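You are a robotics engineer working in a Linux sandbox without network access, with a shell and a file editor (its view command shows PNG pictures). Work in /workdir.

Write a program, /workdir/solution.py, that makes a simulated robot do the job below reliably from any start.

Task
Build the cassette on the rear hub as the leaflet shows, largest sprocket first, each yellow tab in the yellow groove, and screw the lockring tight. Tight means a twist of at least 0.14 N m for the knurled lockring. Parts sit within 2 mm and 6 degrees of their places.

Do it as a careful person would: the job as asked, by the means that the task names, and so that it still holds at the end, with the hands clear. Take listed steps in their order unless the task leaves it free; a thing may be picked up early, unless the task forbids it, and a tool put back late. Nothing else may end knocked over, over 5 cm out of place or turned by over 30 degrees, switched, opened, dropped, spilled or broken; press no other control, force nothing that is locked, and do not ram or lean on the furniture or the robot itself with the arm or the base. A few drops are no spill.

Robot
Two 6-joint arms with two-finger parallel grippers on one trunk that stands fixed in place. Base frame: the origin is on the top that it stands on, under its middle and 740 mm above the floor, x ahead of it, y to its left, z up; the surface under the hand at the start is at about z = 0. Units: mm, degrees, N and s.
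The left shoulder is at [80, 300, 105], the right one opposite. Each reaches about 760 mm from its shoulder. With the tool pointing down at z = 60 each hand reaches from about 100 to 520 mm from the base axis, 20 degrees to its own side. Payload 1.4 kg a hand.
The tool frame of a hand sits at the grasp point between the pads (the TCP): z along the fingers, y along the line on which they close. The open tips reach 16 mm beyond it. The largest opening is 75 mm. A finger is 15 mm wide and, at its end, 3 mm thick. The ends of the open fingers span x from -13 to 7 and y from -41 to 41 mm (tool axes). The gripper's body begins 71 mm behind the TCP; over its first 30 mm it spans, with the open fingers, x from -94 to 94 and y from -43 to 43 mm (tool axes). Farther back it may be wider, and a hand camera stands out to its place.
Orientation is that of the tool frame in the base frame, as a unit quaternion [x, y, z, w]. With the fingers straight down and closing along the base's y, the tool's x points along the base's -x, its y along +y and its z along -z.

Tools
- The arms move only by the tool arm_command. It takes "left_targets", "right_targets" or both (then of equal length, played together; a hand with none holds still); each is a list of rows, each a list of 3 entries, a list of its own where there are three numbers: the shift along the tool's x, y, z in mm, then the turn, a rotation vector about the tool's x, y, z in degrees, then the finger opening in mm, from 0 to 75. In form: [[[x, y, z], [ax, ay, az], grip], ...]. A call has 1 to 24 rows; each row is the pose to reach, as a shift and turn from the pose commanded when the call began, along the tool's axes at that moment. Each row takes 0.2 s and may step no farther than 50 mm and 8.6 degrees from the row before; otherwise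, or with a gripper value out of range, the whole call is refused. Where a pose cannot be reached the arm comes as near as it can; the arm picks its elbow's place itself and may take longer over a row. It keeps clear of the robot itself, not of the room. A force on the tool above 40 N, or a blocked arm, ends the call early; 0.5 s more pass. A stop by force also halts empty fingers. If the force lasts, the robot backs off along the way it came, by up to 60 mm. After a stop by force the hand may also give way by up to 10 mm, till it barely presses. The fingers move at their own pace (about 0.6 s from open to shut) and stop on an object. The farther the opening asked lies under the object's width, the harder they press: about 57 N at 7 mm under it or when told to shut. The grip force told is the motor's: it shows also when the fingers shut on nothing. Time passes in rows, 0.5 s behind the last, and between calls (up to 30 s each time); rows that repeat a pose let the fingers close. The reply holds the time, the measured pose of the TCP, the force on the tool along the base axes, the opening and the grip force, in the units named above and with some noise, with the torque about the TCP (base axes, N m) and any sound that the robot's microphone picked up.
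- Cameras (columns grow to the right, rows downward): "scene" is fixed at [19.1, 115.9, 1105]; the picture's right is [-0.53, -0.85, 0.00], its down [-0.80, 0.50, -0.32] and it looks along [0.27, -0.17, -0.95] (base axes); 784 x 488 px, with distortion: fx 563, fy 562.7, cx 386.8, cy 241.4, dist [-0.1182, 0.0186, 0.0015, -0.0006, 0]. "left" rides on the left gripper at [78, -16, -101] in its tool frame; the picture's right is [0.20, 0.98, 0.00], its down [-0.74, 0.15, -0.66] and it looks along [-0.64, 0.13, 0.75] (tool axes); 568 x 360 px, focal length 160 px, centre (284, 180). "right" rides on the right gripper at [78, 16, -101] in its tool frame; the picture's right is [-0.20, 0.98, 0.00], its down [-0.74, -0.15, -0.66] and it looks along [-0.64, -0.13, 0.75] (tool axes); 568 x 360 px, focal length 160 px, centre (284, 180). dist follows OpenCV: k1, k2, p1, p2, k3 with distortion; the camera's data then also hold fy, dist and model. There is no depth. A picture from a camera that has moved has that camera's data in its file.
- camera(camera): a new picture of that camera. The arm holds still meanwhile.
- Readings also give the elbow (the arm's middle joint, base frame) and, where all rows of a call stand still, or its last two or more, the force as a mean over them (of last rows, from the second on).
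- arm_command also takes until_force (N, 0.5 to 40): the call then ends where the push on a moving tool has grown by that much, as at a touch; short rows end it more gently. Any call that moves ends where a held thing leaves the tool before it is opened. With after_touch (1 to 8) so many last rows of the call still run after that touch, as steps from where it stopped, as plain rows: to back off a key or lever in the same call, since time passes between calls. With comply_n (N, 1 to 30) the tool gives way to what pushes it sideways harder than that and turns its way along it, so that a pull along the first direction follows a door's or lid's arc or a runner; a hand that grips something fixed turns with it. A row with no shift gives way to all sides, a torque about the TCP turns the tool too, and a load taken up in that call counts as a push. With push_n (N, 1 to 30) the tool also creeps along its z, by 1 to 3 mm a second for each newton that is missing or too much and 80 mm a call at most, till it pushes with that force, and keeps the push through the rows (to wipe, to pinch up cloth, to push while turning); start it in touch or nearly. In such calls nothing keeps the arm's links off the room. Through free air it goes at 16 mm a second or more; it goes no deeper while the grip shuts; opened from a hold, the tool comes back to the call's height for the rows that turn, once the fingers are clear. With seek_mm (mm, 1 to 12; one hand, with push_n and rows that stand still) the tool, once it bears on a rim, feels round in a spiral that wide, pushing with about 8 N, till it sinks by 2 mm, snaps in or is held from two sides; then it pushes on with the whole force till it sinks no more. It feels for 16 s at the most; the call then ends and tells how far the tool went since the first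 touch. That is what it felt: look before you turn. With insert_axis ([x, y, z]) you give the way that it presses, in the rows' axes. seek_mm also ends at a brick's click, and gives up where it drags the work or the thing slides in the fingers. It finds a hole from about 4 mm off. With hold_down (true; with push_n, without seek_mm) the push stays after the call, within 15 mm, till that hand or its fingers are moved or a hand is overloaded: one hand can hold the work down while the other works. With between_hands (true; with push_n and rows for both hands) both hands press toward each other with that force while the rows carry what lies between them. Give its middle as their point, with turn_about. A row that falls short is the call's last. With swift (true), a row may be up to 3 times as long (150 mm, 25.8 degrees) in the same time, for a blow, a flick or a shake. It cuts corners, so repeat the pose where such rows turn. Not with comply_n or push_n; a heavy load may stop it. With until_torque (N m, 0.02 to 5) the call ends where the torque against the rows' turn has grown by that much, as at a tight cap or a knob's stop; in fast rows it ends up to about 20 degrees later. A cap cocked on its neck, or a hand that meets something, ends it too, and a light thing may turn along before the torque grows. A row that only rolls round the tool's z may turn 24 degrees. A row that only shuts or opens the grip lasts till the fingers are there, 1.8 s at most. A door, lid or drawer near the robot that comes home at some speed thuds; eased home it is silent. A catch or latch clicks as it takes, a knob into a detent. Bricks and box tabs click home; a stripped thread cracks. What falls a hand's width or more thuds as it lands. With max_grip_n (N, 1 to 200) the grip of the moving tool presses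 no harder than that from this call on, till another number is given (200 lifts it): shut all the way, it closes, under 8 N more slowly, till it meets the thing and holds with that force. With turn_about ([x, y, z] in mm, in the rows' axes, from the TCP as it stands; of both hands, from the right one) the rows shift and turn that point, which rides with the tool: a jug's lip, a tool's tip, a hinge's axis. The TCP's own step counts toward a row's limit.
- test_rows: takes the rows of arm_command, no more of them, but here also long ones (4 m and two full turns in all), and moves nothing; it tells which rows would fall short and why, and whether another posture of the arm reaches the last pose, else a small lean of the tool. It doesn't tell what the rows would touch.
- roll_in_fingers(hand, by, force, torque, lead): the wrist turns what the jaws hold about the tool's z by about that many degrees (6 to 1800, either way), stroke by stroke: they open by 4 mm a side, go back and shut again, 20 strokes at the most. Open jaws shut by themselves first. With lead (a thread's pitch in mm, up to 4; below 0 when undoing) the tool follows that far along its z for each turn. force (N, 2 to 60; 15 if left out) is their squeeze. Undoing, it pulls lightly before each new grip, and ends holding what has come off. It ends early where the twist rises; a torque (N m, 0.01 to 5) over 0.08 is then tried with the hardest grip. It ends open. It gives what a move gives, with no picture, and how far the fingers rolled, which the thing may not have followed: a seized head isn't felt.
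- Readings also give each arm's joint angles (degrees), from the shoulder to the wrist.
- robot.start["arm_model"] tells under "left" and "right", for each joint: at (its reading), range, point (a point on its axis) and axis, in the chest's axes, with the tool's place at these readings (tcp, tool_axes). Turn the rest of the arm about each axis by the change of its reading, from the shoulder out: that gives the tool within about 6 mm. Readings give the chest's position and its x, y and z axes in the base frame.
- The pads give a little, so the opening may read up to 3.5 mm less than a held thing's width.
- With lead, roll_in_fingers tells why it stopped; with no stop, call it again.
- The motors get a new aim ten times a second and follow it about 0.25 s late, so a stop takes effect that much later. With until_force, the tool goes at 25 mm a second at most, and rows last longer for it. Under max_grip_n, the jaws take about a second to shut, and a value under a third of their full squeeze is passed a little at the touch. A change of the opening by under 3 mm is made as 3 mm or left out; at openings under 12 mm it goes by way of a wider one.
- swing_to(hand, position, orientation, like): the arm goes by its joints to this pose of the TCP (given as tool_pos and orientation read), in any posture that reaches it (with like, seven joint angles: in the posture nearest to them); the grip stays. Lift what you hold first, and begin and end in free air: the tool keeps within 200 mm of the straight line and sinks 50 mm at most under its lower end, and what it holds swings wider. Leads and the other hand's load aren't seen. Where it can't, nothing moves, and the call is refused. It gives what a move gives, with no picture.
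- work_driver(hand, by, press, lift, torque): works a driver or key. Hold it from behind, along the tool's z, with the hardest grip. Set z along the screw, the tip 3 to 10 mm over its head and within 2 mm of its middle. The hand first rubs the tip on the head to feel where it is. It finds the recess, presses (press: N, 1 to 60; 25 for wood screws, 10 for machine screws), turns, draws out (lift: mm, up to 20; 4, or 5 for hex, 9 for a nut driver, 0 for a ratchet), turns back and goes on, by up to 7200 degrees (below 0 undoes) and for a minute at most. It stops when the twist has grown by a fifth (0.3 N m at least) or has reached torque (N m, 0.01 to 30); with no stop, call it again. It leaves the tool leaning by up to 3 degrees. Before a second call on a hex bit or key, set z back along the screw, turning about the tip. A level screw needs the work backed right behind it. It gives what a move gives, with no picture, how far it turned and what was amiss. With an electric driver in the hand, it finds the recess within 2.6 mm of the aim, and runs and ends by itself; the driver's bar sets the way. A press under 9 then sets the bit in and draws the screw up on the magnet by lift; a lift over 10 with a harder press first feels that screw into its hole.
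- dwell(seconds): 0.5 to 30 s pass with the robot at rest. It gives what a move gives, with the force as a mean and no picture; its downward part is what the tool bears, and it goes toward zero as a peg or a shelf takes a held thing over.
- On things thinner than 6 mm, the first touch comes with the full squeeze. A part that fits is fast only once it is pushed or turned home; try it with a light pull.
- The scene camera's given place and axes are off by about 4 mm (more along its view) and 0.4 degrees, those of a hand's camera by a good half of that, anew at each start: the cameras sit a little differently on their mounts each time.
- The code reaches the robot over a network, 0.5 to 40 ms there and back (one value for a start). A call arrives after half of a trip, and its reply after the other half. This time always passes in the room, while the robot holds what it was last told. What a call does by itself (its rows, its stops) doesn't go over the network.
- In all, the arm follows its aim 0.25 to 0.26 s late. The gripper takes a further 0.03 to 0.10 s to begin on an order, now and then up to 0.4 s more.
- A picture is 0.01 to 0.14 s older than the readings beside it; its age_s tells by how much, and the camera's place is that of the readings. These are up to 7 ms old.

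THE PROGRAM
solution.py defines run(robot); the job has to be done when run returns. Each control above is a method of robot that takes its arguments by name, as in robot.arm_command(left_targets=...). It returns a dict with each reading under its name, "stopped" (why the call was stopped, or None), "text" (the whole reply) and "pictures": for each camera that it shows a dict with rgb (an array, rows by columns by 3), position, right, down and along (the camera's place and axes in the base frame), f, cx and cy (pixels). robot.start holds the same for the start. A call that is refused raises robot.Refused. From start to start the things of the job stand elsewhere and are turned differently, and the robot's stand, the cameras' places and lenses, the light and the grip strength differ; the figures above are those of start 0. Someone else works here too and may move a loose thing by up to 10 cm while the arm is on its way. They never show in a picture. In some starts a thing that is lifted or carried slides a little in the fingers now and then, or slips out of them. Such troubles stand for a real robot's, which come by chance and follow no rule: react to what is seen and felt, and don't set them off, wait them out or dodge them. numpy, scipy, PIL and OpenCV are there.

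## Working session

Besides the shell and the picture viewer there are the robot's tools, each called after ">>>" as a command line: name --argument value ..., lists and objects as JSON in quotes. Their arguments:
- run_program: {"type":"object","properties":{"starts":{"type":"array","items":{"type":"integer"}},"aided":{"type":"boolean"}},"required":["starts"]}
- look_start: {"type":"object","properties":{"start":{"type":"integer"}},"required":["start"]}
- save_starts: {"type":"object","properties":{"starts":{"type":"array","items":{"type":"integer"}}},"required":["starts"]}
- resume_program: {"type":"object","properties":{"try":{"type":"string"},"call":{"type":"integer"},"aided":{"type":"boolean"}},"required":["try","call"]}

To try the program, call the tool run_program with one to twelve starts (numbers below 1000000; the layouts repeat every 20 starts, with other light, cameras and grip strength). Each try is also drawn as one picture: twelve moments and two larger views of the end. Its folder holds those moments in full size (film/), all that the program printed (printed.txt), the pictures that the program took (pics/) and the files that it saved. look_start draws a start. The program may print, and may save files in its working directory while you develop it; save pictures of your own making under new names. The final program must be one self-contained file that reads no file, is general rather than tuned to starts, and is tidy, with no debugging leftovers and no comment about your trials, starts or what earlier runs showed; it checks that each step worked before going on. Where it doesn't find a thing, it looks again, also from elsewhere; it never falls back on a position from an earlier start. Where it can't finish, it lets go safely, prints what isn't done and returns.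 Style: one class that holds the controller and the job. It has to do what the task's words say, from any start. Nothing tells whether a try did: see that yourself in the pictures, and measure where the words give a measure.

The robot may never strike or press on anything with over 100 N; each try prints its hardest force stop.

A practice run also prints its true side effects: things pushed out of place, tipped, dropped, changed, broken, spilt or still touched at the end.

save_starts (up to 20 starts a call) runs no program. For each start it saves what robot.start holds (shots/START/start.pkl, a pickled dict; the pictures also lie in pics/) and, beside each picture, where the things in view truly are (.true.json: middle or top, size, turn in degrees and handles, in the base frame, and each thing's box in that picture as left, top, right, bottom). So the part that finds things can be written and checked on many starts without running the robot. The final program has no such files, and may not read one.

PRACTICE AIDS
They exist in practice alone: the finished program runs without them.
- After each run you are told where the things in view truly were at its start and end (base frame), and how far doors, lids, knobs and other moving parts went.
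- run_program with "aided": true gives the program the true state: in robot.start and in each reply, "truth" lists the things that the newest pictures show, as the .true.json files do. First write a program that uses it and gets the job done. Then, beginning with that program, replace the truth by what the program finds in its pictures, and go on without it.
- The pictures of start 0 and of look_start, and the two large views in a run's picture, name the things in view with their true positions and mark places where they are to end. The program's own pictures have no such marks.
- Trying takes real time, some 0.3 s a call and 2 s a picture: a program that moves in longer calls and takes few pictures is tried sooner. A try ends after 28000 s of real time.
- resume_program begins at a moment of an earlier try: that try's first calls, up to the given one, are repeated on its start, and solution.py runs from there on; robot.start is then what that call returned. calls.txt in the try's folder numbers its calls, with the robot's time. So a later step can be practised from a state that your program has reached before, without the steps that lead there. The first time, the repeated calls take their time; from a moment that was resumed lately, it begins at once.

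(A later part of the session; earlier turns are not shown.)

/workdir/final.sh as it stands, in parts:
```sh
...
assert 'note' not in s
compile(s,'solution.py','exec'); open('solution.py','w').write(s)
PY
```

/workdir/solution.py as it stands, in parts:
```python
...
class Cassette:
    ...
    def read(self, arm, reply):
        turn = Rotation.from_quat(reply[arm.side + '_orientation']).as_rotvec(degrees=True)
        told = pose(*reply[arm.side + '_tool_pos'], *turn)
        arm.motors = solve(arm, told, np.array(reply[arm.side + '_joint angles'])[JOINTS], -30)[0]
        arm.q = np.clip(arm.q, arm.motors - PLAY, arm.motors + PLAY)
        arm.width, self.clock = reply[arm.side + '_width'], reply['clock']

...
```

View /workdir/tmp/a235.png

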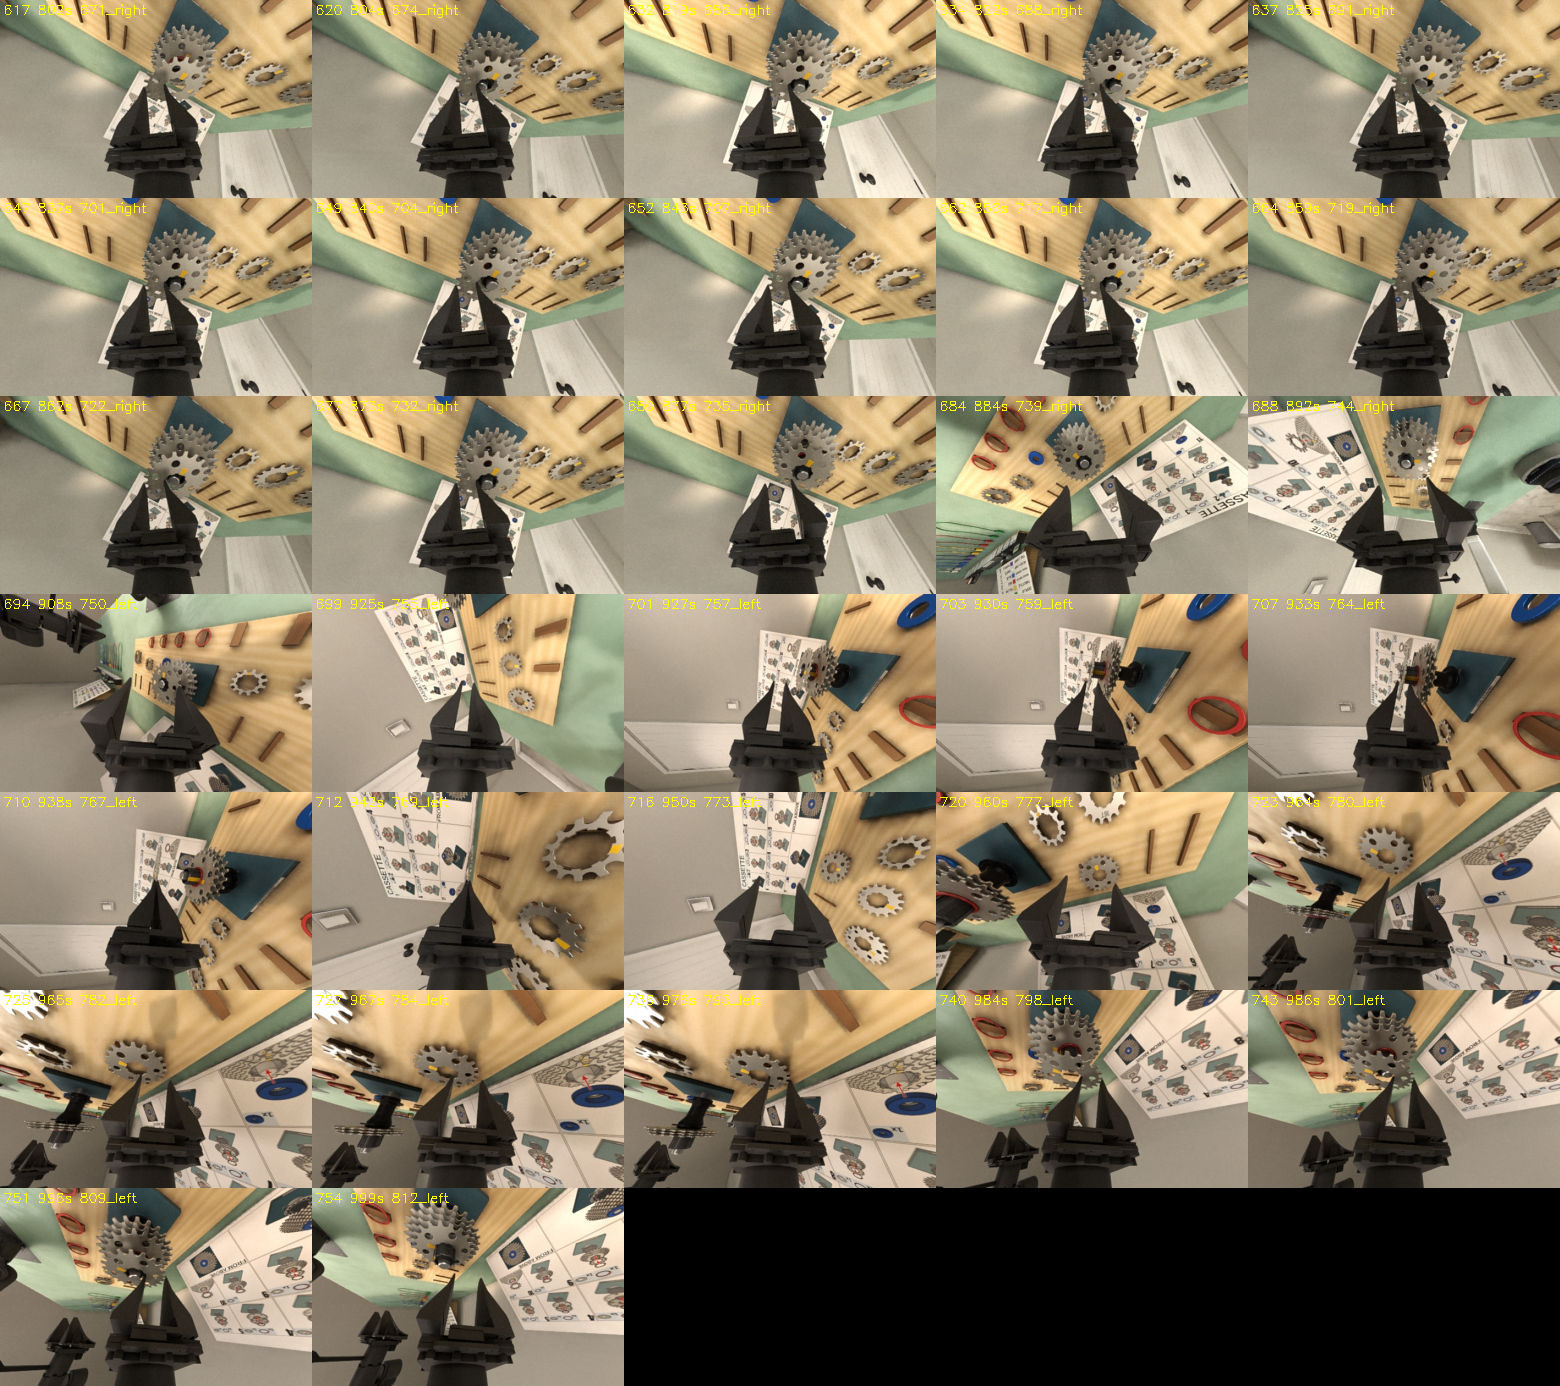

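View /workdir/tmp/a234.png

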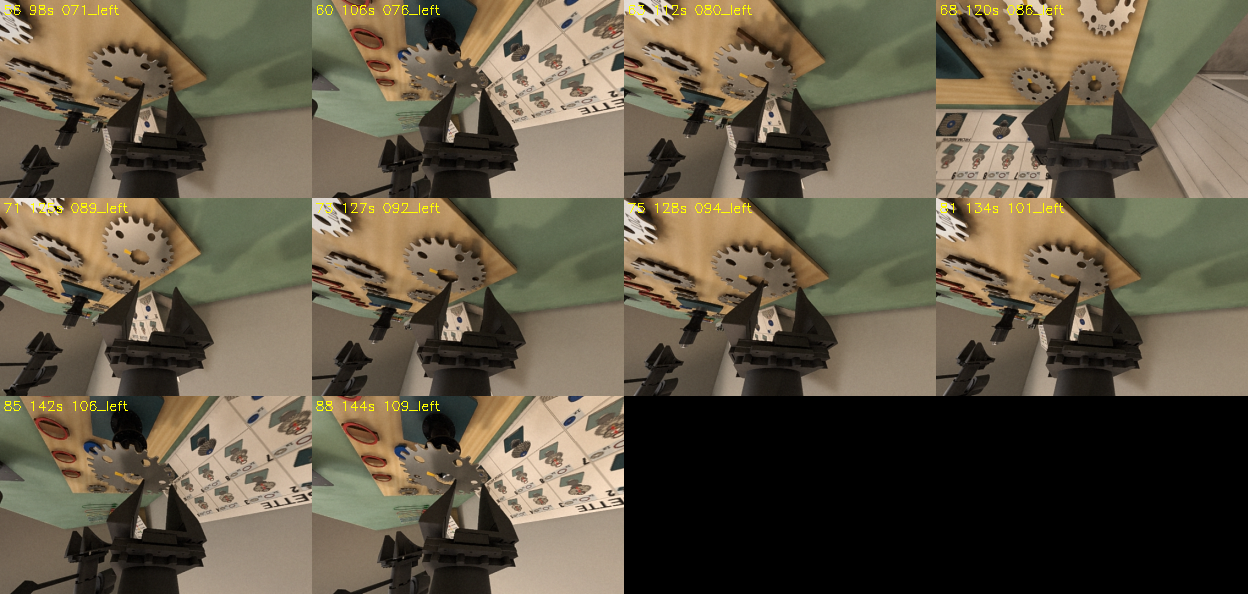

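```bash
cd /workdir; python - <<'PY'
import glob,cv2,numpy as np,ast,collections
S=[228,229,230,231,234,235,236,239,253,258,245,252]; ims=[]
for s in S:
    f=sorted(glob.glob(f'runs/065_start{s}/film/*.png'))[-1]
    im=cv2.resize(cv2.imread(f),(520,324),interpolation=cv2.INTER_AREA); cv2.putText(im,str(s),(4,18),0,.6,(0,255,255),2); ims.append(im)
cv2.imwrite('tmp/ends.png',np.vstack([np.hstack(ims[i:i+3]) for i in range(0,12,3)]))
src=open('solution.py').read(); t=ast.parse(src)
loads=collections.Counter(n.id for n in ast.walk(t) if isinstance(n,ast.Name) and isinstance(n.ctx,ast.Load))
loads.update(n.attr for n in ast.walk(t) if isinstance(n,ast.Attribute))
print('unused defs',[n.name for n in ast.walk(t) if isinstance(n,(ast.FunctionDef,ast.ClassDef)) and not loads[n.name]])
for f in ast.walk(t):
    if isinstance(f,ast.FunctionDef):
        st={n.id for n in ast.walk(f) if isinstance(n,ast.Name) and isinstance(n.ctx,ast.Store)}|{a.arg for a in f.args.args}
        ld={n.id for n in ast.walk(f) if isinstance(n,ast.Name) and isinstance(n.ctx,ast.Load)}
        u=st-ld-{'_','self'}
        if u: print('unused in',f.name,u)
print('unused globals',[n.id for a in t.body if isinstance(a,ast.Assign) for n in ast.walk(a) if isinstance(n,ast.Name) and isinstance(n.ctx,ast.Store) and not loads[n.id]])
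PY
for s in 228 229 230 231 234 235 236 239 253 258 245 252; do cmp runs/065_start$s/solution.py solution.py; done; grep -c "trouble" runs/065_start*/printed.txt; tail -25 solution.py; grep -n -i "trial\|earlier run\|debug\|start [0-9]" solution.py
```

```text
unused defs ['run', '__init__', '__init__']
unused globals []
runs/065_start228/printed.txt:1
runs/065_start229/printed.txt:0
runs/065_start230/printed.txt:0
runs/065_start231/printed.txt:0
runs/065_start234/printed.txt:4
runs/065_start235/printed.txt:6
runs/065_start236/printed.txt:0
runs/065_start239/printed.txt:1
runs/065_start245/printed.txt:0
runs/065_start252/printed.txt:4
runs/065_start253/printed.txt:0
runs/065_start258/printed.txt:0
    def install(self, part):
        """Keep on with the part till it is finished, or till there is no more hope; tells which."""
        floor = self.stack[-1].seat if self.stack else SHOULDER
        part.seat = THREAD_START if part.kind == 'lockring' else floor + part.thick
        deadline = self.clock + PATIENCE
        return any(self.clock < deadline and self.attempt(self.advance, part) for _ in range(20))

    def build(self):
        """Install the parts in their order, taking the spacers from left to right, and take the hands away."""
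        for part in self.parts:
            if part.kind == 'spacer':
                spacers = [other for other in self.parts if other.kind == 'spacer' and other not in self.stack]
                part = max(spacers, key=lambda other: -np.inf if other.M is None else other.M[1, 3])
            if not self.install(part):
                print(f'Not done: the {part.name} and all that comes after it. The lockring is not tight.')
                break
            print(f'{self.clock:.0f} s: the {part.name} is in its place.')
        else:
            print('The cassette is built and the lockring is tight.')
        for arm in self.arms:
            any(self.attempt(self.stand_back, arm) for _ in range(3))


def run(robot):
    Cassette(robot).build()
```

View /workdir/tmp/ends.png

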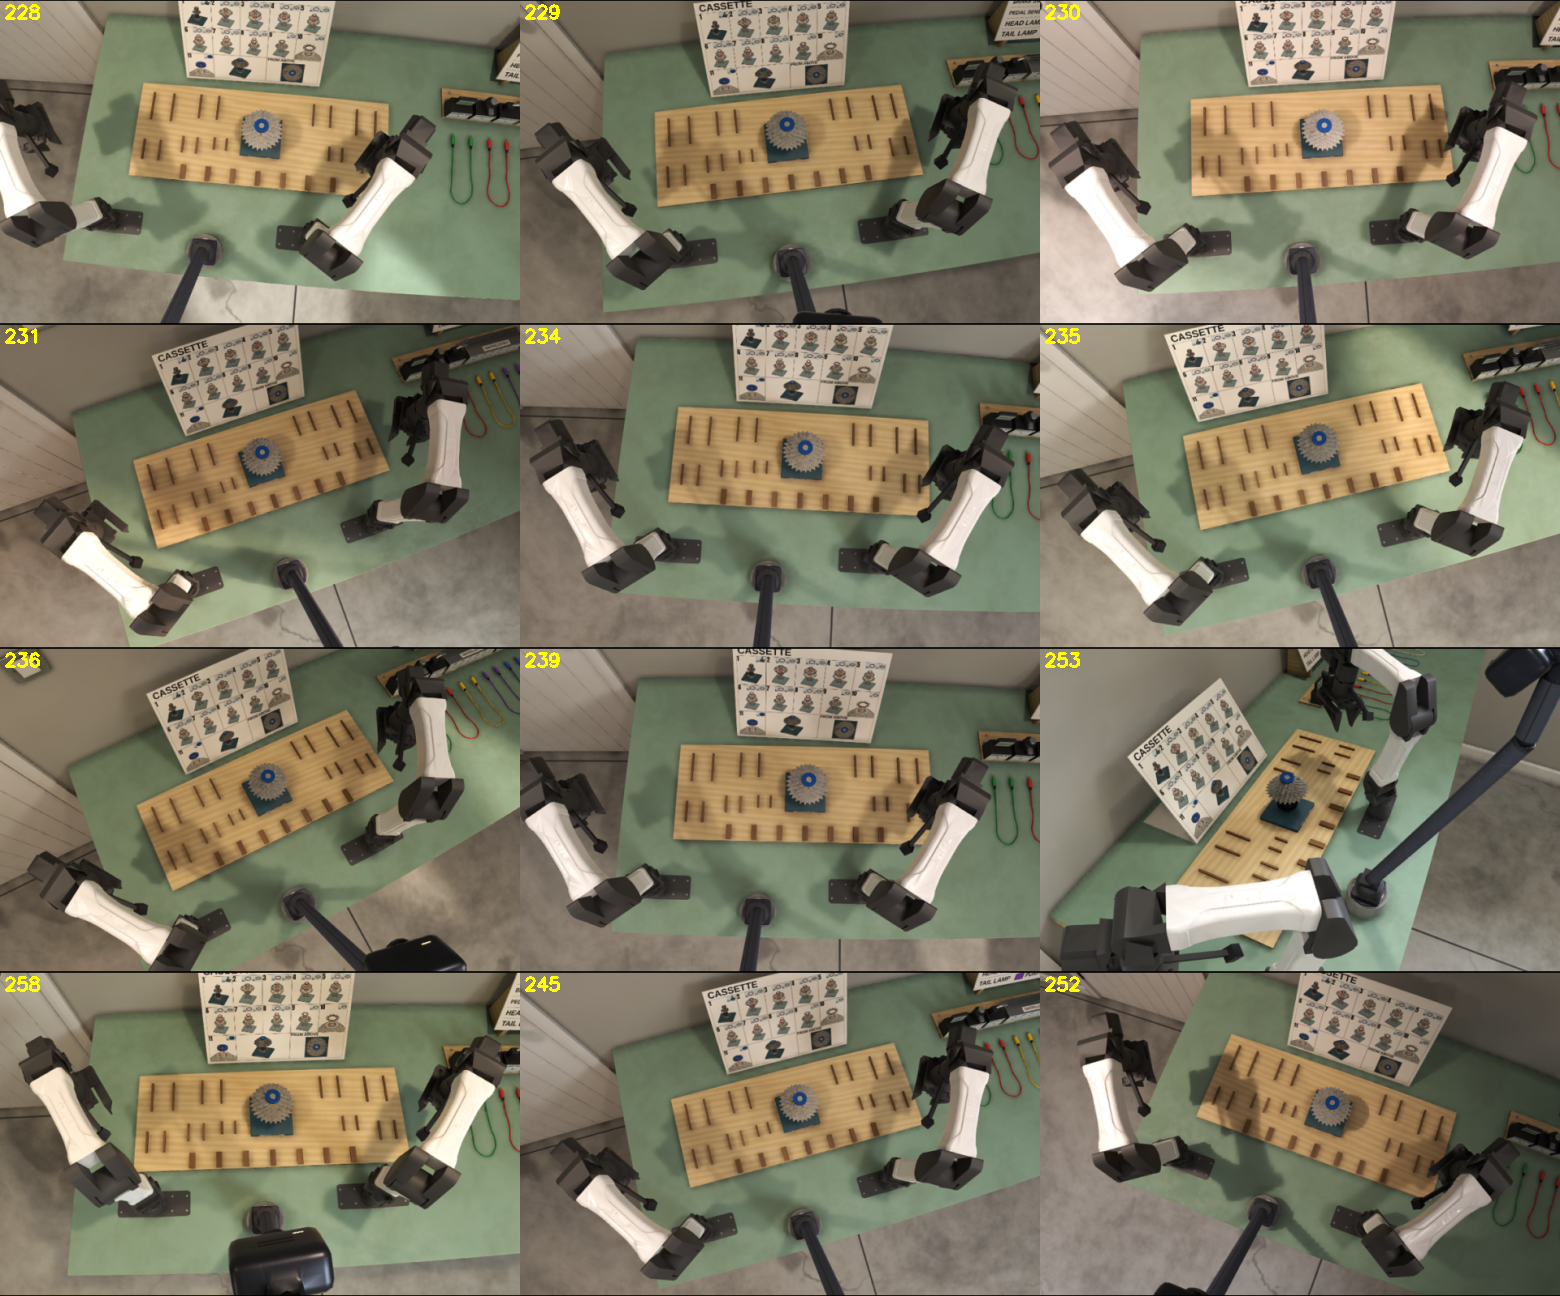

